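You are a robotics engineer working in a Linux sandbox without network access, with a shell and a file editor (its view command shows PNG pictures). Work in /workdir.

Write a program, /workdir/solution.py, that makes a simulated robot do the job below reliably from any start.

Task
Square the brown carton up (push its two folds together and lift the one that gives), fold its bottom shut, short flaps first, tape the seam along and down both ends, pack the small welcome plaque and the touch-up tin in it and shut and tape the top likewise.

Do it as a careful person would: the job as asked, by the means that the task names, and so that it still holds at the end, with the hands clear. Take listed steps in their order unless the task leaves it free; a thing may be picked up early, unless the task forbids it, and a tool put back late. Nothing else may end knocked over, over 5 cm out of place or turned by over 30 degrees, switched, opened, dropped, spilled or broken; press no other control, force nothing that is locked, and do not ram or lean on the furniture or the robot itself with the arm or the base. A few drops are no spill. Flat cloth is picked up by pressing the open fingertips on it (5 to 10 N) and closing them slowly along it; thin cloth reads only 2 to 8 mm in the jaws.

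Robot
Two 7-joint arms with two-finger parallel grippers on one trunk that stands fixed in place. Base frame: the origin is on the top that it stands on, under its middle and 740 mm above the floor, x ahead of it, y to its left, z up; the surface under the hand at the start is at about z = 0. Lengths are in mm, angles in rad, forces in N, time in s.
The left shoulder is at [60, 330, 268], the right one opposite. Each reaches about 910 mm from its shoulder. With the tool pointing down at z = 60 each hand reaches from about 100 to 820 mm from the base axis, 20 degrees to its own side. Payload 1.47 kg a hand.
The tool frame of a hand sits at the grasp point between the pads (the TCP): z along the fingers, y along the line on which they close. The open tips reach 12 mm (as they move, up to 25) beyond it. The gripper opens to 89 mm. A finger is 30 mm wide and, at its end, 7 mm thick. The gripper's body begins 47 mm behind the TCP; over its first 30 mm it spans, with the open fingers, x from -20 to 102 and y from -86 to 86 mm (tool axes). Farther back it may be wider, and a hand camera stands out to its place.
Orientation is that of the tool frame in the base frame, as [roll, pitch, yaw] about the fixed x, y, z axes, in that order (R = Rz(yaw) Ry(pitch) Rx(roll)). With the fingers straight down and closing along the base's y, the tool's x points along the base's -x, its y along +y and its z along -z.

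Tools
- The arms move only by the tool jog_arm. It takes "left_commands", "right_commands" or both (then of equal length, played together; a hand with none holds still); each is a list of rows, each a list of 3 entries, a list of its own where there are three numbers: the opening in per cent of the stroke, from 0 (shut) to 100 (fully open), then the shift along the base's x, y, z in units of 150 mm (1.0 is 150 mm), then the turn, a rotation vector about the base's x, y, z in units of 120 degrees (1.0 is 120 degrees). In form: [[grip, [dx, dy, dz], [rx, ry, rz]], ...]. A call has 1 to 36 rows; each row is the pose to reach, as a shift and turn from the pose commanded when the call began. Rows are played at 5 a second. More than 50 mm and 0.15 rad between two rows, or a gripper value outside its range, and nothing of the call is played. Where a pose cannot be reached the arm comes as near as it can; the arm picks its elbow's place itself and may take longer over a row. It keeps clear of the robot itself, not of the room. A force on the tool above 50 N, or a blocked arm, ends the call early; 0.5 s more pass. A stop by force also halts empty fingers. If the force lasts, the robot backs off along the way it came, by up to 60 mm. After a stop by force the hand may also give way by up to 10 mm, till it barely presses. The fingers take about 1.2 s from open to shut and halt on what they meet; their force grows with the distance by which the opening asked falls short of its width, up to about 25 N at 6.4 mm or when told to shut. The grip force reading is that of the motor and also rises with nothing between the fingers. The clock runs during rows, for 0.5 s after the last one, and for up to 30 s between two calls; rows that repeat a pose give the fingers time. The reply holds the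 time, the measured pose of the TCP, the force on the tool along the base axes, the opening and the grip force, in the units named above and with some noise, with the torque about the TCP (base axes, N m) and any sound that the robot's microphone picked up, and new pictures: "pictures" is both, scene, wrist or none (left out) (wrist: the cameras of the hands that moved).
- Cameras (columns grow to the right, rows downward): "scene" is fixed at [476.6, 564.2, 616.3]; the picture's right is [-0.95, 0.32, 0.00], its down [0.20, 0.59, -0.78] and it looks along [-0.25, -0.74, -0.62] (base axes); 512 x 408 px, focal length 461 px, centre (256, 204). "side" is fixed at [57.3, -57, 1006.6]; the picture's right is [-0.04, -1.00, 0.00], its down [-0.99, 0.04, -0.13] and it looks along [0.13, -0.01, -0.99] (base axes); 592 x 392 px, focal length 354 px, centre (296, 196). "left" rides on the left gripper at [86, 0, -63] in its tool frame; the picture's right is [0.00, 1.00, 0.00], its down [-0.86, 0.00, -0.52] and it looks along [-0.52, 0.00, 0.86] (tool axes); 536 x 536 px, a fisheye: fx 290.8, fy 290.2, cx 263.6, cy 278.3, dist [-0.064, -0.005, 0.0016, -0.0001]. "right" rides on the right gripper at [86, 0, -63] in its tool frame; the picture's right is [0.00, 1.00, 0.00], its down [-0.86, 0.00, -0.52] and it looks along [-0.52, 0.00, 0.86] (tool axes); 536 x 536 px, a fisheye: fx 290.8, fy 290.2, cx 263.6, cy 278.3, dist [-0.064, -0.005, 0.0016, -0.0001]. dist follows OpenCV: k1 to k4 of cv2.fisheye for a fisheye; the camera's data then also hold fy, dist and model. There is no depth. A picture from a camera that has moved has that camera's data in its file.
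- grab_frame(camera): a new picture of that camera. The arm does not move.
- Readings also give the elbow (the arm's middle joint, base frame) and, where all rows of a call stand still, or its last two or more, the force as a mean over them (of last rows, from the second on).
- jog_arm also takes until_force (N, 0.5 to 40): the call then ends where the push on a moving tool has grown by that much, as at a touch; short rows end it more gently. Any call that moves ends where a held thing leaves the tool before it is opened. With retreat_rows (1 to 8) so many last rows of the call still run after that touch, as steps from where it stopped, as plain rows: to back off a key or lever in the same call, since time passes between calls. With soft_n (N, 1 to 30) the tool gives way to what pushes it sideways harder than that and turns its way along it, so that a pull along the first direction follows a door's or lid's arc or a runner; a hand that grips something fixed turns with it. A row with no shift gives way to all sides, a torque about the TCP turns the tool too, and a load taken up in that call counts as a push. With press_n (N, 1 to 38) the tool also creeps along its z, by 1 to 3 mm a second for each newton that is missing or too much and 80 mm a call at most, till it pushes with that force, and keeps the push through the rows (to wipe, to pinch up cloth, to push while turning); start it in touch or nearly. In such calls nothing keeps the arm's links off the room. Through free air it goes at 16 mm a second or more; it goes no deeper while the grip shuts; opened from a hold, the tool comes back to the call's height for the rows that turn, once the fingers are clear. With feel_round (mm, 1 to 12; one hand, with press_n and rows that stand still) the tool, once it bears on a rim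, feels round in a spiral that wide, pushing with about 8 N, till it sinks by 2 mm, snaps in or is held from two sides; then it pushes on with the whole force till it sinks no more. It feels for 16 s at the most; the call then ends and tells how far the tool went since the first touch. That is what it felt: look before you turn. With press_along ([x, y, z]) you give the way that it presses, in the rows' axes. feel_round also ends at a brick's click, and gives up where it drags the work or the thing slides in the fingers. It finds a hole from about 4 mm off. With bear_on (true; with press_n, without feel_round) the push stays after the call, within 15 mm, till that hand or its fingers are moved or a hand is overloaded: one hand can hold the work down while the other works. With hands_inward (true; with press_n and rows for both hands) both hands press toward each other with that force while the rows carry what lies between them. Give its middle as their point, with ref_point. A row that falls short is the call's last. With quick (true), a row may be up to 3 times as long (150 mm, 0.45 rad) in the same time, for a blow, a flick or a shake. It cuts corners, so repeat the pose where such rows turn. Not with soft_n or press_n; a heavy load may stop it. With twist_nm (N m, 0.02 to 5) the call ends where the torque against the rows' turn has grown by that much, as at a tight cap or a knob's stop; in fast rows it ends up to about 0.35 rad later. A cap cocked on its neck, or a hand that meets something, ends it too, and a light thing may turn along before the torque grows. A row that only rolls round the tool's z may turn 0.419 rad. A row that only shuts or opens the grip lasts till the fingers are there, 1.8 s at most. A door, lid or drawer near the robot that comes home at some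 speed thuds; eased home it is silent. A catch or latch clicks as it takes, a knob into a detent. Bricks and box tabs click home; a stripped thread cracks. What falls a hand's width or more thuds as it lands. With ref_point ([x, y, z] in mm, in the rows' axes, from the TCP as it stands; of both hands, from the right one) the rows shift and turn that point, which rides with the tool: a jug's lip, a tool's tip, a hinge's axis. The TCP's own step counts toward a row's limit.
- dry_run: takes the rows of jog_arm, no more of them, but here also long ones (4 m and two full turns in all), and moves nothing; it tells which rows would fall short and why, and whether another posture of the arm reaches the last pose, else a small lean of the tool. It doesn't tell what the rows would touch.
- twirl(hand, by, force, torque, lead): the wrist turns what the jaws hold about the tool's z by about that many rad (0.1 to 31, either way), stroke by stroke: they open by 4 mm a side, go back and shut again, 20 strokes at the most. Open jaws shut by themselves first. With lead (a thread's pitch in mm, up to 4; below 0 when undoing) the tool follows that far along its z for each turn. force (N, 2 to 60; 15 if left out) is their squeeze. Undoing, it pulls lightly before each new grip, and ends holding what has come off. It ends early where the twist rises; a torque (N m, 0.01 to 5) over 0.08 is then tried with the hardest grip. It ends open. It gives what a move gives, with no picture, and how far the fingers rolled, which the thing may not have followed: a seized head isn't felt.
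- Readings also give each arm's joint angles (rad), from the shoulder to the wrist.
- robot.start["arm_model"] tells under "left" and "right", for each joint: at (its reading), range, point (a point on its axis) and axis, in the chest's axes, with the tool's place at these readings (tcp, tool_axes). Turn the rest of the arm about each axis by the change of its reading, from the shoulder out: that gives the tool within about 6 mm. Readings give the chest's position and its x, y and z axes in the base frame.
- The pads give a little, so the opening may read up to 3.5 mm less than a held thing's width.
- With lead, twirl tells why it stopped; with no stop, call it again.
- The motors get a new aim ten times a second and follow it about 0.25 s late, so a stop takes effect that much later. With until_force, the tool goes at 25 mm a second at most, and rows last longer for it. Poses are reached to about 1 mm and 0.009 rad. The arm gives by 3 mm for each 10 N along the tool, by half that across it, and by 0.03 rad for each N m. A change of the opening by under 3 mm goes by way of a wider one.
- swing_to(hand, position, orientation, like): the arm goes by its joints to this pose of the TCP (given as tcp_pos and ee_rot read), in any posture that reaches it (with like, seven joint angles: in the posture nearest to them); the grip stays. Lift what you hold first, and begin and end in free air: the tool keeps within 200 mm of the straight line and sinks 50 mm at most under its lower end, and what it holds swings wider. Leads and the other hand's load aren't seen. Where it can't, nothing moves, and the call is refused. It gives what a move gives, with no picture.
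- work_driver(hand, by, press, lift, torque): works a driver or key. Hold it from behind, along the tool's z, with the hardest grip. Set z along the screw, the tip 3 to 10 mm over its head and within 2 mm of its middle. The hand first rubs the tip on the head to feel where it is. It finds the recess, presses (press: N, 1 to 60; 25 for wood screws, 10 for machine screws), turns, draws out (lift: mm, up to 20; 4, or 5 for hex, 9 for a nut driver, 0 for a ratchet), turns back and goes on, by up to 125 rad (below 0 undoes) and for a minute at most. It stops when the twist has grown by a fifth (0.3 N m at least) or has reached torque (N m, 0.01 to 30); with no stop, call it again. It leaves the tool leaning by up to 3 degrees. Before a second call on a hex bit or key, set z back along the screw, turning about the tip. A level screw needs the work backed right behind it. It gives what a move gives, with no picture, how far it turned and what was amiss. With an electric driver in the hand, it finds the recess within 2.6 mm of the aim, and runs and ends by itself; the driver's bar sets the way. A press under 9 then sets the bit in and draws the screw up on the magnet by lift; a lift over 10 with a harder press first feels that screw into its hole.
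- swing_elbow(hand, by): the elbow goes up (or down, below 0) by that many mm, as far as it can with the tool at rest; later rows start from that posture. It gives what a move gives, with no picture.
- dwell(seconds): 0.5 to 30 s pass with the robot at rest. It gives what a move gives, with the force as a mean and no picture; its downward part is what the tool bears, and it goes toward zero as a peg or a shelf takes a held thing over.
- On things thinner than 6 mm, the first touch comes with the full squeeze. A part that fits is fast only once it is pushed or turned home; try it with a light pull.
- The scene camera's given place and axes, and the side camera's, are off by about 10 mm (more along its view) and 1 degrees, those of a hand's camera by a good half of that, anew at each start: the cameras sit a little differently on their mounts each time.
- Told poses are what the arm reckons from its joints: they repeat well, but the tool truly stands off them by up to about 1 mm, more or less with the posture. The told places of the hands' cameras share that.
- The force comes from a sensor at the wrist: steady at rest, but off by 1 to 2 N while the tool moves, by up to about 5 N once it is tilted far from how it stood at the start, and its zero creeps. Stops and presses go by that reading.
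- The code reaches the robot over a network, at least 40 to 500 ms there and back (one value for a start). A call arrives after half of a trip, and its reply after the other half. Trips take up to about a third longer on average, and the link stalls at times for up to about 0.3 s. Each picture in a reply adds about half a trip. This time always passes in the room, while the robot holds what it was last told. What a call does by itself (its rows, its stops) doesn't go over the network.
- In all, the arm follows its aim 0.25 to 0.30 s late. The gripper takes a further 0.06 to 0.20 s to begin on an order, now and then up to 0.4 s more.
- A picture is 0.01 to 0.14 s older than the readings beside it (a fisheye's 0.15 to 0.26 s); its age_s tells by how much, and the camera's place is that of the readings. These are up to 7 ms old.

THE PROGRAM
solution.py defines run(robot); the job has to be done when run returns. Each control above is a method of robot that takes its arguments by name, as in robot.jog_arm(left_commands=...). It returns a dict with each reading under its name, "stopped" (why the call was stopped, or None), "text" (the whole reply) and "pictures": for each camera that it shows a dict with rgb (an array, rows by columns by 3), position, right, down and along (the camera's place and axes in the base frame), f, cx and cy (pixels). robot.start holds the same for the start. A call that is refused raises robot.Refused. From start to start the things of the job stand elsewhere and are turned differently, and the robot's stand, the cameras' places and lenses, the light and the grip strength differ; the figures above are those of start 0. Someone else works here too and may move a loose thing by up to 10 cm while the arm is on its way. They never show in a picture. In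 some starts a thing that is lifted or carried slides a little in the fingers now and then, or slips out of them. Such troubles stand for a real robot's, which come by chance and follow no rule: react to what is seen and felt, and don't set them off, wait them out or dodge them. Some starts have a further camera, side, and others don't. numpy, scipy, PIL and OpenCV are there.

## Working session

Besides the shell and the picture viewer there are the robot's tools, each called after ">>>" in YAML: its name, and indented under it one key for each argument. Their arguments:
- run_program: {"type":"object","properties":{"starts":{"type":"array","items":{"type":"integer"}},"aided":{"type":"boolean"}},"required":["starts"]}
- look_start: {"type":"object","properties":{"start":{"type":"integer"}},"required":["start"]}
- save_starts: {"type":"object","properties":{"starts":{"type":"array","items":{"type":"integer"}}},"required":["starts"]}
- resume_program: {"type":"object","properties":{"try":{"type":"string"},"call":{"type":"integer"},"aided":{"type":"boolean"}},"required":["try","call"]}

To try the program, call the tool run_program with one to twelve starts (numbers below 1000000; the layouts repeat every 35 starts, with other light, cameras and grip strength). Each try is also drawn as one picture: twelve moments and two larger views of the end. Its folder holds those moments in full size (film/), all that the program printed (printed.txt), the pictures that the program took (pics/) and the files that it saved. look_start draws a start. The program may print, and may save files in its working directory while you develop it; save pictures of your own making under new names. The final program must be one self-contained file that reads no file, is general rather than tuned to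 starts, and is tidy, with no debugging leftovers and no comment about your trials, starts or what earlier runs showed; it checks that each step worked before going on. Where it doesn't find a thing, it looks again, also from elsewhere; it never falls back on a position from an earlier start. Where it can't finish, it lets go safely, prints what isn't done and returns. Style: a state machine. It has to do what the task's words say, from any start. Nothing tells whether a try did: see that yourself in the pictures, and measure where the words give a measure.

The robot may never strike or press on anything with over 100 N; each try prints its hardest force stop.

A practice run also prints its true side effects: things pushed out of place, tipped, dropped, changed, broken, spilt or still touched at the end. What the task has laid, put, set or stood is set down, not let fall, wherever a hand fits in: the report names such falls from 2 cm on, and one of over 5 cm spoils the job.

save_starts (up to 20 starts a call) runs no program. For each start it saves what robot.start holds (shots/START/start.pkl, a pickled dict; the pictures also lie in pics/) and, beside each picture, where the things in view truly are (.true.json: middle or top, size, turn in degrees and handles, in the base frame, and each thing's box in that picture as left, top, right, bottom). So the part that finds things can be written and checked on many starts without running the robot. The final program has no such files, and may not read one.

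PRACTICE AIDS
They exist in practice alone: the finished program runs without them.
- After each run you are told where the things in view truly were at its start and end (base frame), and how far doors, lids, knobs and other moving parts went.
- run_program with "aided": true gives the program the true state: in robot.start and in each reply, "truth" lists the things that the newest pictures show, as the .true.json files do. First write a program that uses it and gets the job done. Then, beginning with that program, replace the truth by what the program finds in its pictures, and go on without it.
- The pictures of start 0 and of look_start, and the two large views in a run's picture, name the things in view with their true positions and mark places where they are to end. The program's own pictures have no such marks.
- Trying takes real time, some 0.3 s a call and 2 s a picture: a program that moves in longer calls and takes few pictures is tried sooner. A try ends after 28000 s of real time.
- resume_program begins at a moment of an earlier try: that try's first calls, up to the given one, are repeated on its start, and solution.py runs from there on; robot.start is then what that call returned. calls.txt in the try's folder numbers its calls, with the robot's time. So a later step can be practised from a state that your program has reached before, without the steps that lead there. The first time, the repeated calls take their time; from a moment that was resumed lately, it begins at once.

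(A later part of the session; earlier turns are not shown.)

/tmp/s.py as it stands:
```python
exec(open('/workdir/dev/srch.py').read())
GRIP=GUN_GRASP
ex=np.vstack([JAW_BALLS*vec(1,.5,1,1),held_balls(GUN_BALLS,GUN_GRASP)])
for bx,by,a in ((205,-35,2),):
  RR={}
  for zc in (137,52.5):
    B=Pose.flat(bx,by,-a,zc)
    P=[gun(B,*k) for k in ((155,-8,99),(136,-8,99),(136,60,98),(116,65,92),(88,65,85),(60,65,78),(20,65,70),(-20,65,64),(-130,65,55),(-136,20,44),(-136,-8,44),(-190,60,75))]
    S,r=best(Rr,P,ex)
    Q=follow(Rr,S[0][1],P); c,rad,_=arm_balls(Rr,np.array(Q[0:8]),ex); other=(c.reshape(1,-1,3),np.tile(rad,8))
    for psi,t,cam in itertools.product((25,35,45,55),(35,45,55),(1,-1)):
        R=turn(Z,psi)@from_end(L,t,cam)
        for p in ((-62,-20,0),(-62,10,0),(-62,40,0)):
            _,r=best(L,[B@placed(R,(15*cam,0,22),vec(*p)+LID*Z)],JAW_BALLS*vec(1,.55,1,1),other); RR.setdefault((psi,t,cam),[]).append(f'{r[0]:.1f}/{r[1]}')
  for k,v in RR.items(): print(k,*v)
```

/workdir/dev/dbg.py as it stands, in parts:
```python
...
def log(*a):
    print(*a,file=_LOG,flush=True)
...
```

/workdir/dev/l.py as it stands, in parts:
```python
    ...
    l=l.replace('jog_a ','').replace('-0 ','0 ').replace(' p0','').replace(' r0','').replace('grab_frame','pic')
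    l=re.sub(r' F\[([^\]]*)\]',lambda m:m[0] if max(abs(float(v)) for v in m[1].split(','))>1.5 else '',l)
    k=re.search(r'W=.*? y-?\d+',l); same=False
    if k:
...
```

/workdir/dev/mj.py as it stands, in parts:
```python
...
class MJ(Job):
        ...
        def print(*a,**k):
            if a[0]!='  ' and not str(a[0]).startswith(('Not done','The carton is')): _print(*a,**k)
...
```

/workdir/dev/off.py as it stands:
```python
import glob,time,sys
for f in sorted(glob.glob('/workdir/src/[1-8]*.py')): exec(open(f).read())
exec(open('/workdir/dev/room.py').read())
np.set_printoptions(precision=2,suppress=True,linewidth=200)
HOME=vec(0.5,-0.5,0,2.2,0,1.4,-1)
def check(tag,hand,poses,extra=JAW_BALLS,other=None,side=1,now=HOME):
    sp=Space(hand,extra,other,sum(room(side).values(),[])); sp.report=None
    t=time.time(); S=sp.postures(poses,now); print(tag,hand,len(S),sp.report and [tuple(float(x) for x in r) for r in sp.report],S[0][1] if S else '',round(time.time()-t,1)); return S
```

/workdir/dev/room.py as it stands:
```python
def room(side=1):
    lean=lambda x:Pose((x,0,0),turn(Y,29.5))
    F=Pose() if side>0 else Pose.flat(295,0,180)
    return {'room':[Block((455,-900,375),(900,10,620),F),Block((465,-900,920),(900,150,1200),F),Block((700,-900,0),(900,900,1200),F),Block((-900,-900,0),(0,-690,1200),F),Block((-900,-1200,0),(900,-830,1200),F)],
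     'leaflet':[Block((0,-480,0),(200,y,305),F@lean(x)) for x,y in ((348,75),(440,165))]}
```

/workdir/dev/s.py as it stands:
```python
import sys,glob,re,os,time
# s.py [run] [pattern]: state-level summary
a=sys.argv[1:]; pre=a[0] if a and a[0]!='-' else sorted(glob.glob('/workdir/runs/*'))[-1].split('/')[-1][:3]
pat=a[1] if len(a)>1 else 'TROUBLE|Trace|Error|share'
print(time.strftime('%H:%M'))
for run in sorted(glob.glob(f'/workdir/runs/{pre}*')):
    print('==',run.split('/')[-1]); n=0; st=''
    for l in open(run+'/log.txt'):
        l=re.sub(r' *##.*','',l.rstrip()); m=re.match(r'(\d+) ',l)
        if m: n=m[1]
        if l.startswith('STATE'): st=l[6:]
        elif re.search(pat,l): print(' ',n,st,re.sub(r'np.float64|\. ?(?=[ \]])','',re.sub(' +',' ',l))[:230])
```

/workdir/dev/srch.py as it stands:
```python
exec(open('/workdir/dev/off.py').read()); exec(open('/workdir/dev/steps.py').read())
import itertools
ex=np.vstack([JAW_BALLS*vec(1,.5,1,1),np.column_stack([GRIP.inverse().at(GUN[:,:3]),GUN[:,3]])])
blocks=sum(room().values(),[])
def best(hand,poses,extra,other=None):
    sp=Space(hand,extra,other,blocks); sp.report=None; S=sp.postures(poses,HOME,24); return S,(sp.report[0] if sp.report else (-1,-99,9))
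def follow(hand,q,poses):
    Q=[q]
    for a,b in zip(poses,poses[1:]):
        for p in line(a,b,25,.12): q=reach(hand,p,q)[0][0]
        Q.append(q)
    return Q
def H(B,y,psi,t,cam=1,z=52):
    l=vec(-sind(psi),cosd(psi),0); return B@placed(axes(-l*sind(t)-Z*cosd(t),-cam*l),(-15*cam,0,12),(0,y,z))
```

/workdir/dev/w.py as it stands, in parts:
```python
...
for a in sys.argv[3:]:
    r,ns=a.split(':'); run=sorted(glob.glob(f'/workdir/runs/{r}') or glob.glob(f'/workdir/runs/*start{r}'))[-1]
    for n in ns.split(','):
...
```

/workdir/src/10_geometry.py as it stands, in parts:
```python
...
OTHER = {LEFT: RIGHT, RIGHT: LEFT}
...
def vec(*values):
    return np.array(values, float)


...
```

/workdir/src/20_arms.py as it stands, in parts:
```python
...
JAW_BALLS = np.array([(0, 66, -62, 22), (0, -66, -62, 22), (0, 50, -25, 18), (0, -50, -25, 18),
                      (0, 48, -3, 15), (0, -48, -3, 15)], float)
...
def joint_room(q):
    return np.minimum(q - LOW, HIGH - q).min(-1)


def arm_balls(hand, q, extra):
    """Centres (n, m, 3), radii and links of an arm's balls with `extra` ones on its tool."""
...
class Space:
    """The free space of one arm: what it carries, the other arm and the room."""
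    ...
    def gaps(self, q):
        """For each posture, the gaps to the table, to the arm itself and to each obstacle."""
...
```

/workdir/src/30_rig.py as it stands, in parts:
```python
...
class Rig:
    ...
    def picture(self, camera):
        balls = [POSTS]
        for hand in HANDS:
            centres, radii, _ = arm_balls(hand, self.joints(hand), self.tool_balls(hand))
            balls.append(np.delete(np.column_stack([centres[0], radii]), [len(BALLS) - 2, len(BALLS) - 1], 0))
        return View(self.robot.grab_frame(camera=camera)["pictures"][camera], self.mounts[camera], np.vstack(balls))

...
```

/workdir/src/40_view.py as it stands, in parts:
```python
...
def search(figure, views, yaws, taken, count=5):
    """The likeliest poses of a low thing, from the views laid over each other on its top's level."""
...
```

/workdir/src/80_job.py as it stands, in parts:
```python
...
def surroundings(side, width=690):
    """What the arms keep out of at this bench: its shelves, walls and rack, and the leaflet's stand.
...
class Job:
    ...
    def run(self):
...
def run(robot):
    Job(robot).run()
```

```bash
cd /workdir && python3 dev/s.py - 'TROUBLE|Trace|Error|share|SEE box' | head -100
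```

```text
19:07
== 048_start1
  42 clear_bench TROUBLE the tin is not in the hand
  75 centre_carton TROUBLE the right arm was stopped on its way
  150 stand_bottom_up SEE box [209 -9 1 70] match 0.92/289 2 err [ 0 -0.5] 0.3
  163 fold_short SEE box [240 0 -0 3 2 -1 4] match 0.80/314 2 err [-3.2 -0.5] -0.0
  175 fold_long SEE box [241 -0 -1 84 84 -2 1] match 0.74/343 2 err [-2.5 -0.2] -0.1
  201 slide_to_taping SEE box [239 -2 -0 86 86 42 43] match 0.81/411 2 err [-0.7 -0.6] 0.1
  223 tack SEE box [205 -36 -2 86 86 41 42] match 0.83/411 2 err [-1 -1.5] 0.1
  258 tape SEE box [206 -37 -1 90 90 92 92] match 0.91/171 1 err [-0.1 -1.8] 0.7
  258 tape tack share 1.0
  294 inspect_tape TROUBLE the left arm was stopped on its way
  303 inspect_tape SEE box [186 -13 0 90 90 91 92] match 0.40/336 2 err [-65.1 -1.4] -0.0
  303 inspect_tape SEE box [250 -13 0 90 90 93 93] match 0.89/366 2 err [-0.4 -1.7] 0.0
  303 inspect_tape tape shares [(1.0), (1.0), (1.0)]
  306 slide_to_bench SEE box [250 -13 0 90 90 91 91] match 0.89/390 2 err [-0.4 -1.8] 0.0
  327 turn_upright SEE box [245 -1 0 90 90 91 91] match 0.89/394 2 err [-0.4 -0.9] 0.1
  346 pack_plaque SEE box [246 0 0 4 1 -5 2] match 0.88/267 2 err [0.1 0.4] 0.1
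  370 pack_tin SEE box [245 0 0 3 -0 -5 2] match 0.87/267 2 err [-0.3 0.1] 0.1
  389 fold_short SEE box [245 0 1 4 0 -5 3] match 0.87/266 2 err [-0.7 0.3] 0.2
  395 fold_short TROUBLE the right arm was stopped on its way
  402 fold_short SEE box [245 -0 1 3 -0 -5 3] match 0.86/269 2 err [-0.8 -0.2] 0.2
  415 fold_long TROUBLE the right arm was stopped on its way
  421 fold_long SEE box [281 -19 -2 84 84 4 2] match 0.18/275 2 err [-36.5 -15.3] -33.6
  421 fold_long SEE box [321 -3 31 84 84 -3 -2] match 0.78/277 2 err [2.7 0.7] 0.1
  422 fold_long TROUBLE the left arm finds no way to [304 192 167]
  425 fold_long SEE box [321 -3 31 84 84 -3 -2] match 0.78/276 2 err [2.7 0.8] 0.1
  425 fold_long TROUBLE the left arm finds no way to [304 192 167]
  428 fold_long SEE box [321 -3 31 84 84 -3 -2] match 0.78/276 2 err [2.7 0.8] 0.1
  428 fold_long TROUBLE the left arm finds no way to [304 192 167]
== 048_start26
  26 clear_bench TROUBLE the plaque is not in the hand
  126 centre_carton TROUBLE the flat carton does not follow the hands
  215 stand_bottom_up SEE box [211 -9 -1 70] match 0.81/291 2 err [ 0.5 -3.2] 0.1
  228 fold_short SEE box [241 -1 1 0 2 -0 3] match 0.77/318 2 err [-1.4 -1.5] -0.1
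  240 fold_long SEE box [240 -3 0 84 84 -2 1] match 0.78/342 2 err [-1.3 -1.8] 0.1
  268 slide_to_taping SEE box [230 2 0 86 86 41 42] match 0.84/414 2 err [-0.7 -1.7] 0.2
  290 tack SEE box [205 -37 -2 86 86 41 42] match 0.88/405 2 err [-0.4 -2.1] 0.0
  314 tack TROUBLE the right arm was stopped on its way
  327 tack SEE box [206 -26 -1 86 86 51 52] match 0.90/399 2 err [-0.6 -2] 0.0
  356 tack TROUBLE the tape gun is not to be seen
  361 tack SEE box [206 -26 -1 86 86 52 52] match 0.91/398 2 err [-0.6 -1.7] -0.0
  390 tack TROUBLE the tape gun is not to be seen
  395 tack SEE box [207 -26 -1 86 86 52 52] match 0.91/398 2 err [-0.4 -1.8] 0.0
  424 tack TROUBLE the tape gun is not to be seen
== 048_start30
  112 stand_bottom_up SEE box [213 -12 1 69] match 0.79/287 2 err [-0.6 -0.6] 0.1
  125 fold_short SEE box [241 -1 -0 1 0 -0 3] match 0.78/310 2 err [-2.2 -1.3] -0.2
  137 fold_long SEE box [241 -2 -1 84 84 -2 0] match 0.79/339 2 err [-2 -1.9] 0.0
  164 slide_to_taping SEE box [231 3 -1 86 86 42 42] match 0.87/406 2 err [-0.7 -1.4] 0.1
  188 tack SEE box [205 -36 -2 86 86 41 41] match 0.87/403 2 err [-1.1 -1.4] 0.1
  222 tape SEE box [207 -37 -1 90 90 91 92] match 0.93/172 1 err [-0.5 -2.3] 0.2
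  222 tape tack share 1.0
  260 inspect_tape SEE box [205 -36 -2 90 90 90 90] match 0.91/363 2 err [-0.7 -2] -0.1
  260 inspect_tape tape shares [(1.0), (1.0), (1.0)]
  263 slide_to_bench SEE box [205 -36 -2 90 90 90 90] match 0.91/362 2 err [-0.8 -1.9] -0.1
  283 turn_upright SEE box [246 -1 0 90 90 89 90] match 0.90/387 2 err [-0.4 -1.5] 0.2
  301 pack_plaque SEE box [246 -1 0 2 0 2 1] match 0.93/245 2 err [ 0 -1.5] 0.1
  325 pack_tin SEE box [245 -2 0 2 0 2 1] match 0.93/244 2 err [-0.6 -2] -0.0
  344 fold_short SEE box [245 -1 0 2 0 2 1] match 0.93/244 2 err [-0.5 -1.7] 0.1
  364 fold_short TROUBLE a short flap met something
  377 fold_short SEE box [246 -4 0 -0 0 2 0] match 0.75/251 2 err [ 0.7 -2.2] 0.1
  392 fold_short TROUBLE a short flap met something
  408 fold_short SEE box [246 -3 0 0 0 2 1] match 0.75/251 2 err [-0 -2] 0.0
  423 fold_short TROUBLE a short flap met something
  439 fold_short SEE box [246 -4 0 0 0 2 1] match 0.74/250 2 err [ 0.3 -2.2] 0.0
  454 fold_short TROUBLE a short flap met something
== 048_start8
  118 stand_bottom_up TROUBLE the right arm was stopped on its way
  124 stand_bottom_up SEE box [215 -12 4 70] match 0.75/288 2 err [-2.2 0] 0.3
  140 fold_short SEE box [241 2 0 3 2 -0 4] match 0.75/308 2 err [-2.6 1.4] 0.2
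  152 fold_long SEE box [243 -7 -1 84 84 -0 3] match 0.69/338 2 err [-2.4 -0.4] -0.1
  179 slide_to_taping SEE box [244 -9 -1 86 86 42 42] match 0.83/408 2 err [-0.5 -0.3] -0.2
  202 tack SEE box [204 -34 -2 86 86 41 42] match 0.86/405 2 err [-1 0.2] -0.3
  241 tape SEE box [205 -34 -1 90 90 92 92] match 0.91/163 1 err [-0.5 -0.3] -0.0
  241 tape tack share 1.0
  292 inspect_tape SEE box [204 -33 -2 90 90 92 92] match 0.87/351 2 err [-1.1 0.2] -0.4
  292 inspect_tape tape shares [(1.0), (1.0), (1.0)]
  295 slide_to_bench SEE box [204 -33 -2 90 90 92 92] match 0.88/345 2 err [-1.2 0.3] -0.4
  314 turn_upright SEE box [246 1 0 90 90 90 91] match 0.90/391 2 err [-0.7 0] -0.0
  333 pack_plaque SEE box [246 1 -1 3 2 2 3] match 0.90/251 2 err [-1.4 0.7] 0.3
  367 pack_tin SEE box [245 1 -1 3 1 2 3] match 0.91/250 2 err [-2 0.3] 0.0
  386 fold_short SEE box [245 1 -1 3 2 2 3] match 0.91/250 2 err [-1.5 0.3] -0.0
  399 fold_short TROUBLE a short flap met something
  417 fold_short SEE box [245 2 -1 0 4 2 2] match 0.73/257 2 err [-1.3 0] -0.0
  433 fold_short TROUBLE a short flap met something
  450 fold_short SEE box [245 2 -1 1 4 2 2] match 0.74/256 2 err [-1.6 0.4] 0.1
  462 fold_short TROUBLE a short flap met something
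  476 fold_short SEE box [246 2 -1 -0 3 2 2] match 0.74/257 2 err [-0.9 0.3] 0.1
  490 fold_short TROUBLE a short flap met something
```

```bash
cd /workdir && cat > dev/g.py <<'E'
import sys,glob,re
# g.py run:first-last ...  raw-ish log lines (with joints if -j)
for a in [a for a in sys.argv[1:] if a[0]!='-']:
    r,ns=a.split(':'); run=sorted(glob.glob(f'/workdir/runs/{r}') or glob.glob(f'/workdir/runs/*start{r}'))[-1]; print('==',run[14:])
    R=[(int(x.split('-')[0]),int(x.split('-')[-1])) for x in ns.split(',')]; n=0; prev=None
    for l in open(run+'/log.txt'):
        m=re.match(r'(\d+) ',l)
        if m: n=int(m[1])
        if any(lo<=n<=hi for lo,hi in R):
            l=l.rstrip(); l=re.sub(r' *##.*','',l) if '-j' not in sys.argv else l
            l=re.sub(r' F\[([^\]]*)\]',lambda m:m[0] if max(abs(float(v)) for v in m[1].split(','))>2 else '',l)
            k=re.search(r'W=.*? y-?\d+',l)
            if k:
                if k[0]==prev or '-k' in sys.argv: l=l.replace(k[0],'')
                prev=k[0]
            print(re.sub(' +',' ',l).replace('jog_a ','').replace('grab_frame','pic').replace(', ',',')[:300])
E
python3 dev/g.py -k -j 1:74-75,293-294,394-395,414-415 26:312-314 8:117-118
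```

```text
== 048_start1
74 swing 157.4 R[301,-213,738] F[-8.2,1.1,-1.3] w0 ## [-0.124,-0.976,0.021,2.583,2.555,1.527,2.637] [0.26,0.99,-0.7]
75 swing 158.9 R[506,-148,491] F[-9.4,0.2,2.8] w0 !! stopped (right hand): the force on the tool passed its limit at 50 N (the readings are from after the stop); the commanded pose is now the measured one ## [-0.305,-0.557,0.38,2.606,2.503,1.243,2.279] [-0.14,0.61,-1.0]
TROUBLE the right arm was stopped on its way
293 swing 602.3 L[66,-152,303] w0 ## [-0.216,0.531,2.217,2.634,1.08,-0.801,2.005] [0.27,0.01,0.03]
294 swing 604.6 L[180,-177,186] F[1.0,3.8,11.9] w0 !! stopped (left hand): the force on the tool passed its limit at 50 N (the readings are from after the stop); the commanded pose is now the measured one ## [-0.051,-0.161,1.456,2.423,0.855,0.197,2.183] [1.33,0.15,-0.11]
TROUBLE the left arm was stopped on its way
394 swing 828.0 R[262,-146,461] F[-4.0,1.5,-1.4] w0 ## [-0.801,-0.677,0.358,2.281,1.194,2.367,3.063] [0.12,-0.13,-0.44]
395 swing 829.9 R[428,-107,371] F[-6.0,1.3,-0.9] w0 !! stopped (right hand): the force on the tool passed its limit at 50 N (the readings are from after the stop); the commanded pose is now the measured one ## [-0.831,-0.356,0.691,2.306,1.41,1.733,2.505] [0.09,-0.22,-0.81]
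TROUBLE the right arm was stopped on its way
414 swing 869.6 R[330,96,268] F[-6.1,1.5,-0.4] w0 ## [-0.075,-0.211,0.784,2.639,2.281,1.185,1.398] [0.07,-0.02,-0.93]
415 swing 871.1 R[311,116,226] F[-6.0,1.7,-0.5] w0 !! the right wrist leant on something,up to 28 N | stopped (right hand): the arm was blocked (hand on something outside); the commanded pose is now the measured one ## [-0.173,0.038,0.937,2.618,2.327,1.194,1.306] [0.08,0.01,-0.92]
TROUBLE the right arm was stopped on its way
== 048_start26
312 586.2 L[208,46,205] F[-0.8,-3.5,16.7] w91 ## [0.368,-0.346,0.066,2.697,-2.094,-0.787,1.201] [0.07,0.01,0.02]
313 swing 588.1 L[208,46,205] F[-1.0,-3.4,16.7] w91 R[95,-532,201] F[0.2,-2.1,-3.1] w22 ## [0.368,-0.347,0.066,2.697,-2.094,-0.787,1.203] [-0.534,-1.213,-1.164,2.599,2.824,-0.962,2.04] [0.07,0.0,0.02] [0.19,0.47,0.21]
314 swing 590.1 L[209,46,208] F[-1.5,-0.2,8.7] w90 R[88,-696,273] F[-8.8,25.4,-0.9] w26 !! stopped (right hand): the force on the tool passed its limit at 62 N (the readings are from after the stop); the commanded pose is now the measured one ## [0.365,-0.353,0.068,2.691,-2.101,-0.792,1.213] [-0.508
TROUBLE the right arm was stopped on its way
== 048_start8
117 swing 245.6 R[159,-408,727] F[3.1,0.9,-5.2] w88 ## [-1.293,1.033,2.606,2.41,2.505,2.63,0.791] [-0.7,-0.01,-0.38]
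118 swing 248.7 R[295,-141,687] F[3.9,-1.0,-2.2] w88 !! the right wrist leant on something,up to 28 N | stopped (right hand): the arm was blocked; the commanded pose is now the measured one ## [-0.904,0.559,1.59,1.901,1.847,2.363,0.017] [-0.22,-0.11,-0.23]
TROUBLE the right arm was stopped on its way
STATE stand_bottom_up
```

```bash
cd /workdir; sed -n '74,75p' runs/048_start1/calls.txt | cut -c1-400; python3 dev/g.py -k -j 1:70-73,288-292,390-393,411-413 8:114-116 | cut -c1-130; grep '^314 ' runs/048_start26/log.txt | sed 's/.*##//'
```

```text
74 157.4 s swing_to
75 158.9 s swing_to
== 048_start1
70 swing 148.3 R[303,176,639] F[-4.8,1.6,-0.5] w0 ## [-0.161,-0.564,0.827,1.775,1.37,0.789,1.332] [0.02,-0.21,-0.74]
71 swing 150.2 R[405,224,527] F[-6.6,1.7,0.1] w0 ## [-0.55,-0.087,1.564,1.73,2.211,0.185,1.15] [0.0,-0.04,-0.99]
72 swing 151.6 R[408,196,480] F[-6.8,2.2,-0.6] w0 ## [-0.703,0.356,1.833,1.866,2.323,0.178,1.07] [0.08,-0.04,-1.06]
73 swing 153.2 R[379,132,543] F[-7.1,1.7,-1.0] w0 ## [-0.878,0.78,2.11,2.007,2.433,0.178,1.018] [0.22,0.2,-1.07]
288 591.0 R[98,-586,32] F[-2.9,0.4,-2.2] w22 !! stopped in row 13 (right hand): touch ## [-0.414,-1.511,-1.826,2.58,-0.902,1.251,-
289 592.3 R[98,-586,32] F[-2.9,0.3,1.0] w42 ## [-0.414,-1.511,-1.826,2.58,-0.902,1.251,-1.529] [-0.09,-0.1,-0.13]
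290 594.8 R[98,-586,131] F[-2.9,0.4,1.4] w43 ## [-0.457,-1.501,-1.51,2.594,-0.654,1.388,-1.435] [-0.09,-0.13,-0.15]
STATE inspect_tape
291 swing_to REFUSED it found no way there; nothing moved ## left [1.171529167026546,-1.2950863129147052,0.5250450386325237,2.6845
291 swing 596.7 L[151,7,416] F[-0.7,-1.3,2.2] w0 ## [1.307,-0.88,0.466,2.576,2.246,-0.546,1.628] [0.27,0.18,0.15]
292 swing 600.5 L[132,51,524] F[-0.9,-1.3,2.5] w0 ## [-0.456,0.97,2.983,2.747,1.319,-1.555,2.035] [0.26,0.25,0.2]
390 816.8 L[259,149,400] w0 R[260,-150,400] w0 ## [-0.089,-0.902,0.246,2.278,0.578,1.696,1.731] [-0.492,-1.004,0.387,2.246,0.738,1
391 swing 818.5 L[243,168,218] w0 ## [-0.016,-1.093,0.419,2.82,0.642,1.363,1.641] [0.02,-0.13,0.02]
392 swing 821.7 R[325,186,607] F[-5.1,1.3,0.2] w0 ## [-0.084,-0.478,0.897,1.805,1.056,0.564,1.403] [-0.07,-0.25,-0.72]
393 swing 823.9 R[389,241,512] F[-6.4,1.5,-0.4] w0 ## [-0.686,-0.068,1.714,1.766,1.981,0.283,0.227] [0.05,-0.09,-0.96]
411 861.9 L[244,90,247] w0 R[246,-90,247] w0 ## [0.037,-0.949,0.574,2.641,0.723,1.311,1.827] [-0.775,0.798,2.157,2.271,2.471,-1.16
STATE fold_long
412 swing 863.3 L[260,149,400] w0 ## [-0.016,-0.894,0.211,2.288,0.552,1.663,1.765] [0.12,-0.12,0.03]
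413 swing 868.0 R[274,22,526] F[-7.0,1.6,-0.7] w0 ## [0.36,-0.859,0.213,2.669,2.162,1.159,1.667] [0.19,0.29,-1.03]
== 048_start8
114 swing 238.8 R[258,57,365] F[-0.2,-0.8,2.9] w88 ## [-0.831,0.71,2.328,2.115,2.389,-0.721,-0.838] [-0.29,0.02,0.02]
115 swing 240.7 R[187,46,276] F[0.9,-1.7,3.8] w88 ## [-1.141,1.063,2.136,2.768,2.618,0.136,-1.157] [-0.6,0.0,0.14]
116 swing 243.1 R[263,-56,690] F[3.2,-1.0,-1.0] w88 ## [-1.197,1.08,2.363,2.59,2.606,1.37,-0.187] [-0.23,-0.46,0.21]
 [0.365, -0.353, 0.068, 2.691, -2.101, -0.792, 1.213] [-0.508, -1.237, -0.99, 2.58, 2.44, -0.414, 2.03] [0.12, -0.05, 0.0] [0.4, 0.4, 0.6]
```

```bash
cd /workdir && export OMP_NUM_THREADS=1; cat > /tmp/t.py <<'E'
exec(open('/workdir/dev/off.py').read())
N=['table','self','mast','mbase','ofoot','brack','head','shelf1','shelf2','wall','rack','rwall','leaf1','leaf2','other']
def show(tag,h,q,qo=None):
    o=arm_balls(OTHER[h],vec(*qo),JAW_BALLS)[:2] if qo else None
    g=Space(h,JAW_BALLS,o,surroundings(1)).gaps(np.atleast_2d(q)).min(0); k=np.argsort(g)[:3]; print(tag,h,[(N[i],round(g[i])) for i in k],'room %.2f'%joint_room(np.atleast_2d(q)).min(),np.atleast_2d(q)[-1].round(1))
show('8:118',RIGHT,vec(-0.904,0.559,1.59,1.901,1.847,2.363,0.017))
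show('1:75',RIGHT,vec(-0.305,-0.557,0.38,2.606,2.503,1.243,2.279))
seen=set()
for f in sorted(glob.glob('/workdir/runs/*/log.txt')):
    last={}
    for l in open(f):
        m=re.search(r'REFUSED (.*) ## (\w+) (\[.*\])',l)
        if m and m[3] not in seen and f>'/workdir/runs/03': seen.add(m[3]); show(f[14:25]+' '+l.split()[0]+' '+m[1][:14],m[2],vec(*eval(m[3])))
E
python3 /tmp/t.py | cut -c1-170 | tail -32
```

```text
8:118 right [('shelf1', -60), ('self', 137), ('leaf1', 154)] room 0.74 [-0.9  0.6  1.6  1.9  1.8  2.4  0. ]
1:75 right [('shelf1', -80), ('leaf1', 120), ('self', 122)] room 0.55 [-0.3 -0.6  0.4  2.6  2.5  1.2  2.3]
039_start5/ 30 it found no wa left [('self', 75), ('table', 134), ('mast', 169)] room 0.35 [ 0.5  0.5 -1.4  2.8  1.3  2.6  0.6]
041_start5/ 29 it found no wa right [('self', 6), ('mast', 84), ('head', 186)] room 0.15 [ 2.9  1.  -2.9  2.3  0.8  3.  -1.2]
041_start5/ 31 it found no wa right [('shelf1', 70), ('leaf1', 102), ('mast', 117)] room 0.15 [ 2.9  0.  -2.4  2.5  1.6  2.3 -1.8]
048_start1/ 28 it found no wa left [('leaf2', 27), ('wall', 70), ('leaf1', 92)] room 0.83 [ 2.   0.2 -1.9  2.3  0.3  0.6 -0.1]
048_start1/ 87 it found no wa right [('self', 41), ('rack', 51), ('rwall', 164)] room 0.40 [-2.7  0.2  0.9  2.8  1.8  2.7  1.7]
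048_start1/ 87 it found no wa right [('self', 76), ('shelf1', 82), ('rack', 112)] room 0.52 [-2.  -0.1  0.7  2.6  1.5  2.5  1.7]
048_start1/ 87 it found no wa right [('self', 45), ('shelf1', 58), ('leaf1', 61)] room 0.40 [-1.   0.   0.8  2.8  1.8  2.2  1.9]
048_start1/ 87 it found no wa right [('shelf1', 32), ('leaf1', 75), ('self', 89)] room 0.52 [-1.2 -0.2  0.7  2.6  1.5  2.2  1.8]
048_start1/ 87 it found no wa right [('self', 32), ('shelf1', 124), ('leaf1', 136)] room 0.40 [-1.9  0.2  2.1  2.8  1.1  2.7  2.7]
048_start1/ 87 it found no wa right [('self', 34), ('leaf1', 72), ('shelf1', 92)] room 0.52 [-1.6 -0.1  1.3  2.6  1.2  2.5  2.2]
048_start1/ 291 it found no wa left [('mast', 41), ('self', 86), ('head', 163)] room 0.47 [ 1.2 -1.3  0.5  2.7  2.1 -0.3  1.8]
048_start26 70 it found no wa right [('self', 29), ('mast', 53), ('brack', 122)] room 0.40 [-0.3  0.2  1.1  2.8  1.6  2.7  0.9]
048_start26 70 it found no wa right [('mast', 36), ('self', 63), ('shelf1', 126)] room 0.53 [-0.3 -0.1  0.9  2.6  1.3  2.5  1. ]
048_start26 184 it found no wa right [('self', 74), ('rack', 164), ('mast', 174)] room 0.40 [ 0.3 -1.6  0.3  2.8  1.5 -1.3  1.9]
048_start26 293 it found no wa right [('self', 135), ('shelf1', 141), ('rack', 147)] room 0.45 [-0.1 -1.5 -0.5  2.7  1.9  0.3  1.9]
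048_start30 444 it found no wa right [('mast', 35), ('rack', 114), ('self', 133)] room 0.40 [-1.2 -1.2 -0.2  2.8  2.7  1.   1.3]
048_start8/ 205 it found no wa right [('shelf1', 111), ('rack', 126), ('mast', 157)] room 0.61 [-0.4 -1.1 -0.5  2.5  2.   0.7  1.7]
048_start8/ 276 it found no wa right [('rack', 71), ('self', 134), ('mast', 148)] room 0.40 [-0.5 -1.3 -0.9  2.8  2.4 -0.3  1.5]
048_start8/ 319 it found no wa right [('self', 54), ('leaf1', 90), ('table', 132)] room 0.40 [ 0.9  0.3 -0.9  2.8  1.2  2.7  1.8]
048_start8/ 319 it found no wa right [('self', 70), ('leaf1', 80), ('shelf1', 87)] room 0.51 [ 0.7 -0.  -0.7  2.6  1.   2.4  1.8]
048_start8/ 424 it found no wa right [('shelf1', 65), ('head', 117), ('mast', 137)] room 1.35 [-0.4 -0.   1.5  1.6  1.7  0.2  1. ]
```

```bash
cd /workdir && ls && wc -l src/* dev/*.py && cat dev/b.sh
```

```text
__pycache__
dev
pics
runs
shots
solution.py
src
start0
   117 src/10_geometry.py
   220 src/20_arms.py
   195 src/30_rig.py
   181 src/40_view.py
   101 src/45_figures.py
    64 src/58_things.py
    91 src/60_square.py
    53 src/61_turn.py
   107 src/62_flaps.py
   122 src/64_tape.py
    37 src/66_pack.py
   332 src/80_job.py
     2 dev/begin.py
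    37 dev/cam.py
    71 dev/dbg.py
    21 dev/e1.py
    13 dev/e2.py
    12 dev/e3.py
    13 dev/e4.py
    18 dev/e5.py
    26 dev/full.py
    16 dev/g.py
    30 dev/kin.py
    28 dev/l.py
    70 dev/lib0.py
    45 dev/mj.py
    41 dev/mock.py
    15 dev/mont.py
     8 dev/off.py
    37 dev/p1.py
     5 dev/room.py
    12 dev/s.py
    14 dev/srch.py
   122 dev/steps.py
     4 dev/sub.py
    11 dev/summ.py
    13 dev/v.py
    13 dev/w.py
  2317 total
#!/bin/bash
cd /workdir; cat src/[1-8]*.py dev/dbg.py "$@" > solution.py; python3 -m py_compile solution.py; date
```

```bash
cd /workdir && cat src/10_geometry.py src/20_arms.py
```

```text
import re

import cv2
import numpy as np
from scipy import ndimage, optimize
from scipy.spatial.transform import Rotation

X, Y, Z = np.eye(3)
HANDS = LEFT, RIGHT = "left", "right"
SIDE = {LEFT: 1, RIGHT: -1}
OTHER = {LEFT: RIGHT, RIGHT: LEFT}


class Trouble(Exception):
    """A step did not work."""


class NoWay(Trouble):
    """An arm cannot get somewhere."""


def need(condition, complaint):
    if not condition:
        raise Trouble(complaint)


# ---------------------------------------------------------------- geometry

def vec(*values):
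    return np.array(values, float)


def norm(v):
    return np.linalg.norm(v, axis=-1)


def unit(v):
    v = np.asarray(v, float)
    return v / norm(v)[..., None]


def sind(degrees):
    return np.sin(np.radians(degrees))


def cosd(degrees):
    return np.cos(np.radians(degrees))


def wrap(degrees, period=360):
    return (degrees + period / 2) % period - period / 2


def turn(axis, degrees):
    return Rotation.from_rotvec(unit(axis) * np.radians(degrees)).as_matrix()


def rotvec(matrix):
    return Rotation.from_matrix(matrix).as_rotvec()


def axes(z, x):
    """The orientation with this z whose x lies as near to the given x as it can."""
    z = unit(z)
    x = unit(np.asarray(x, float) - z * np.dot(x, z))
    return np.column_stack([x, np.cross(z, x), z])


class Pose:
    """A rigid placement; `a @ b` chains placements, `a.at(points)` maps points."""

    def __init__(self, p=(0, 0, 0), R=np.eye(3)):
        self.p, self.R = np.array(p, float), np.array(R, float)

    @staticmethod
    def flat(x, y, yaw=0.0, z=0.0):
        return Pose((x, y, z), turn(Z, yaw))

    @property
    def yaw(self):
        return np.degrees(np.arctan2(self.R[1, 0], self.R[0, 0]))

    def __matmul__(self, other):
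        return Pose(self.at(other.p), self.R @ other.R)

    def at(self, points):
        return np.asarray(points, float) @ self.R.T + self.p

    def inverse(self):
        return Pose(-self.R.T @ self.p, self.R.T)

    def shifted(self, by):
        return Pose(self.p + by, self.R)

    def turned(self, R, about):
        return Pose(about + R @ (self.p - about), R @ self.R)

    def gap(self, other):
        return norm(other.p - self.p), norm(rotvec(other.R @ self.R.T))

    def toward(self, other, share):
        part = Rotation.from_rotvec(share * rotvec(other.R @ self.R.T)).as_matrix()
        return Pose(self.p + share * (other.p - self.p), part @ self.R)


def line(start, end, step=35.0, step_turn=0.13):
    """Poses after `start` up to `end`, no farther apart than the steps."""
    way, angle = start.gap(end)
    count = int(max(1, np.ceil(way / step), np.ceil(angle / step_turn)))
    return [start.toward(end, k / count) for k in range(1, count + 1)]


def placed(R, local, where):
    """The pose of orientation R that brings its own point `local` to `where`."""
    return Pose(np.asarray(where, float) - R @ np.asarray(local, float), R)


# ---------------------------------------------------------------- the arms' shape and reach

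LOW = vec(-3.054, -2.024, -3.054, -0.052, -3.054, -1.658, -3.054)
HIGH = vec(3.054, 2.059, 3.054, 3.159, 3.054, 3.106, 3.054)
LINKS = ((0, 0, 268), (-90, 0, 0), (90, 0, 293), (90, 52.5, 0),
         (90, 77.5, 342.5), (90, 0, 0), (-90, 76, 247))      # twist, length, offset
# Balls that cover an arm: link, centre in that link's frame, radius.
BALLS = np.array([
    (0, 0, 0, -45, 58), (0, 0, 45, -10, 58), (1, 0, -20, 85, 55), (1, 0, -85, 65, 58),
    (1, 0, -150, 15, 56), (2, 5, 0, -85, 52), (2, 40, 0, -20, 58), (2, 52, -45, 0, 52),
    (3, 10, -10, 75, 52), (3, 50, -60, 55, 55), (3, 77, -115, 10, 52),
    (4, 0, 0, -175, 48), (4, 0, 15, -120, 48), (4, 0, 55, -70, 42), (4, 0, 65, 0, 48),
    (5, 0, 0, 0, 48), (5, 40, 0, 0, 52), (6, 0, 0, -250, 44), (6, 0, 0, -205, 44),
    (6, 0, 0, -160, 46), (6, 0, 22, -115, 40), (6, 0, -22, -115, 40), (6, 0, 26, -70, 34),
    (6, 0, -26, -70, 34), (6, -42, 0, -98, 27), (6, 52, 0, -103, 16), (6, 88, 0, -78, 22),
    (6, 0, 0, -20, 22), (6, 0, 0, 8, 17)], float)
JAW_BALLS = np.array([(0, 66, -62, 22), (0, -66, -62, 22), (0, 50, -25, 18), (0, -50, -25, 18),
                      (0, 48, -3, 15), (0, -48, -3, 15)], float)
CAMERA = Pose((86, 0, -63), turn(Y, -31.1))     # z: its view; x: up in its picture


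def joint_signs(hand):
    """The left arm is the mirror image of the right one."""
    return vec(-SIDE[hand], 1, -SIDE[hand], -1, -SIDE[hand], 1, -SIDE[hand])


def link_frames(hand, q):
    """Origins (n, 7, 3) and axes (n, 7, 3, 3) of the links; the last is the tool."""
    angles = np.atleast_2d(q) * joint_signs(hand) + vec(0, 0, 0, np.pi, 0, 0, 0)
    count = len(angles)
    origins, frames = np.empty((count, 7, 3)), np.empty((count, 7, 3, 3))
    p = np.tile(vec(60, 330 * SIDE[hand], 0), (count, 1))
    x, y, z = (np.tile(axis, (count, 1)) for axis in (X, Y, Z))
    cosines, sines = np.cos(angles), np.sin(angles)
    for k, (twist, length, offset) in enumerate(LINKS):
        if twist:
            y, z = (z, -y) if twist > 0 else (-z, y)
        p = p + length * x + offset * z
        c, s = cosines[:, k, None], sines[:, k, None]
        x, y = c * x + s * y, c * y - s * x
        origins[:, k] = p
        frames[:, k, :, 0], frames[:, k, :, 1], frames[:, k, :, 2] = x, y, z
    return origins, frames


def tool_pose(hand, q):
    origins, frames = link_frames(hand, q)
    return Pose(origins[0, 6], frames[0, 6])


def reach(hand, pose, q, rounds=6, ease=0.0):
    """Moves each posture in q to the tool pose; gives them and which got there."""
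    q = np.atleast_2d(q).astype(float)
    for k in range(rounds + 1):
        origins, frames = link_frames(hand, q)
        error = np.hstack([(pose.p - origins[:, 6]) / 300,
                           rotvec(pose.R @ frames[:, 6].transpose(0, 2, 1))])
        there = norm(error) < 2e-3
        if k == rounds or (there.all() and not ease):
            return q, there
        spin = frames[..., 2] * joint_signs(hand)[:, None]
        slope = np.concatenate([np.cross(spin, origins[:, 6:] - origins) / 300, spin], 2)
        jacobian = slope.transpose(0, 2, 1)
        inverse = slope @ np.linalg.inv(jacobian @ slope + 1e-3 * np.eye(6))
        step = inverse @ error[..., None]
        if ease and k < rounds - 5:
            strain = ((2 * q - HIGH - LOW) / (HIGH - LOW)) ** 5
            step -= ease * (np.eye(7) - inverse @ jacobian) @ strain[..., None]
        step = step[..., 0]
        step *= np.minimum(1, 0.5 / (np.abs(step).max(1, keepdims=True) + 1e-9))
        q = np.clip(q + step, LOW, HIGH)


def joint_room(q):
    return np.minimum(q - LOW, HIGH - q).min(-1)


def arm_balls(hand, q, extra):
    """Centres (n, m, 3), radii and links of an arm's balls with `extra` ones on its tool."""
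    balls = np.vstack([BALLS, np.column_stack([np.full(len(extra), 6), extra])])
    links = balls[:, 0].astype(int)
    if hand == "left":
        balls[np.isin(links, (0, 2, 4)), 2] *= -1
        balls[np.isin(links, (1, 3, 5)), 3] *= -1
    origins, frames = link_frames(hand, q)
    centres = origins[:, links] + np.einsum("nmij,mj->nmi", frames[:, links], balls[:, 1:4])
    return centres, balls[:, 4], links


class Block:
    """A box to keep clear of, between two corners in the frame `pose`."""

    def __init__(self, corner, opposite, pose=Pose()):
        corner, opposite = vec(*corner), vec(*opposite)
        self.to_local = (pose @ Pose((corner + opposite) / 2)).inverse()
        self.half = np.abs(opposite - corner) / 2

    def distance(self, points):
        over = np.abs(self.to_local.at(points)) - self.half
        return norm(np.maximum(over, 0)) + np.minimum(over.max(-1), 0)


MAST = [Block((-110, -32, 0), (65, 32, 118)), Block((-130, -70, 720), (45, 70, 900))]


def post_distance(points, x, y, height, radius):
    above = np.maximum(points[..., 2] - height, 0)
    return np.sqrt((points[..., 0] - x) ** 2 + (points[..., 1] - y) ** 2 + above ** 2) - radius


def ball_gaps(centres, radii, other_centres, other_radii):
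    apart = norm(centres[:, :, None] - other_centres[:, None])
    return (apart - radii[:, None] - other_radii).min((1, 2))


class Space:
    """The free space of one arm: what it carries, the other arm and the room."""

    def __init__(self, hand, extra, other, blocks):
        self.hand, self.extra, self.other, self.blocks = hand, extra, other, blocks

    def gaps(self, q):
        """For each posture, the gaps to the table, to the arm itself and to each obstacle."""
        centres, radii, links = arm_balls(self.hand, q, self.extra)
        side, number, far = SIDE[self.hand], np.arange(len(links)), links >= 4
        table = (centres[:, links > 1, 2] - radii[links > 1]).min(1)
        itself = (post_distance(centres[:, far], 60, 330 * side, 200, 58) - np.maximum(radii[far], 35)).min(1)
        for outer, inner, slack in ((number >= 13, links <= 1, 15), (number >= len(BALLS), links <= 3, 0),
                                    (links == 6, links <= 3, 15)):
            itself = np.minimum(itself, slack + ball_gaps(centres[:, outer], radii[outer],
                                                          centres[:, inner], radii[inner]))
        distances = [post_distance(centres, 0, 0, 1200, 28), post_distance(centres, 0, 0, 30, 52),
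                     post_distance(centres, 60, -330 * side, 200, 58)]
        distances += [block.distance(centres) for block in MAST + self.blocks]
        gaps = [table, itself] + [(distance - radii)[:, links > 0].min(1) for distance in distances]
        if self.other is not None:
            gaps.append(ball_gaps(centres[:, links > 1], radii[links > 1], *self.other))
        return np.column_stack(gaps)

    def clearance(self, q):
        gaps = self.gaps(q)
        return np.minimum(gaps[:, 0] + 35, gaps[:, 1:].min(1))

    def postures(self, poses, now, seeds=40):
        """(merit, posture) at the first pose from which the arm follows them all, best first."""
        random = np.random.default_rng(0)
        q = np.vstack([now, now + random.normal(0, 0.5, (seeds // 4, 7)),
                       random.uniform(LOW, HIGH, (seeds, 7)) * 0.8])
        q, there = reach(self.hand, poses[0], np.clip(q, LOW, HIGH), rounds=35, ease=0.15)
        first = q = q[there]
        if not len(q):
            return []
        room, clear, haste = joint_room(q), self.clearance(q), np.zeros(len(q))
        for start, end in zip(poses, poses[1:]):
            for pose in line(start, end, 25, 0.12):
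                moved, there = reach(self.hand, pose, q)
                haste = np.maximum(haste, np.abs(moved - q).max(1))
                q = moved
                room = np.where(there, np.minimum(room, joint_room(q)), -1)
                clear = np.minimum(clear, self.clearance(q))
        merit = (4 * np.minimum(room, 0.45) + np.minimum(clear, 45) / 20 - 3 * np.maximum(haste - 0.2, 0)
                 - 0.2 * norm(first - now))
        usable = (room > 0.06) & (clear > 0) & (haste < 0.7)
        self.report = [(round(room[k], 2), round(clear[k]), round(haste[k], 2)) for k in np.argsort(-merit)[:2]]  # DEV
        return [(merit[k], first[k]) for k in np.argsort(-merit) if usable[k]]

    def raised(self, q):
        """Postures like q with the tool lifted, or drawn back and lifted."""
        pose = tool_pose(self.hand, q)
        tries = [reach(self.hand, pose.shifted(up * Z - back * pose.R[:, 2]), q, 12)
                 for up, back in ((70, 0), (50, 50), (160, 20))]
        return [moved[0] for moved, there in tries if there[0]]

    def way(self, start, end, random):
        """Postures that lead from start to end by straight, free stretches; or None."""
        given = self.gaps(np.array([start, end])) - 2
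        wanted = vec(80, 18, *[28] * (given.shape[1] - 2))

        def free(a, b):
            q = np.linspace(a, b, int(np.abs(b - a).max() / 0.06) + 2)
            eased = np.minimum(given[0] + np.outer(norm(q - start), wanted + 15),
                               given[1] + np.outer(norm(q - end), wanted + 15))
            return (self.gaps(q) >= np.minimum(wanted, eased)).all()

        def shortened(path):
            short = [start]
            while path:
                k = next(k for k in range(len(path) - 1, -1, -1) if k == 0 or free(short[-1], path[k]))
                short.append(path[k])
                path = path[k + 1:]
            return short

        if free(start, end):
            return [end]
        trees, found = ([[start]], [[end]]), []
        aims = self.raised(start) + self.raised(end)
        for attempt in range(900):
            if len(found) > 3 or (found and attempt > 60):
                break
            if attempt < len(aims):
                aim = aims[attempt]
            else:
                aim = start + random.random() * (end - start) + random.normal(0, 0.3 + attempt / 300, 7)
                aim = np.clip(aim, LOW + 0.4, HIGH - 0.4)
                if (self.gaps(aim) < wanted).any():
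                    continue
            joined = []
            for tree in trees:
                nearest = sorted(tree, key=lambda path: norm(path[-1] - aim) + 0.3 * len(path))[:2]
                path = next((path for path in nearest if free(path[-1], aim)), None)
                if path is not None:
                    tree.append(path + [aim])
                    joined.append(path)
            if len(joined) == 2:
                found.append(shortened(joined[0][1:] + [aim] + joined[1][::-1]))
        if not found:
            return None
        return min(found, key=lambda path: norm(np.diff(path, axis=0)).sum() + 0.5 * len(path))[1:]
```

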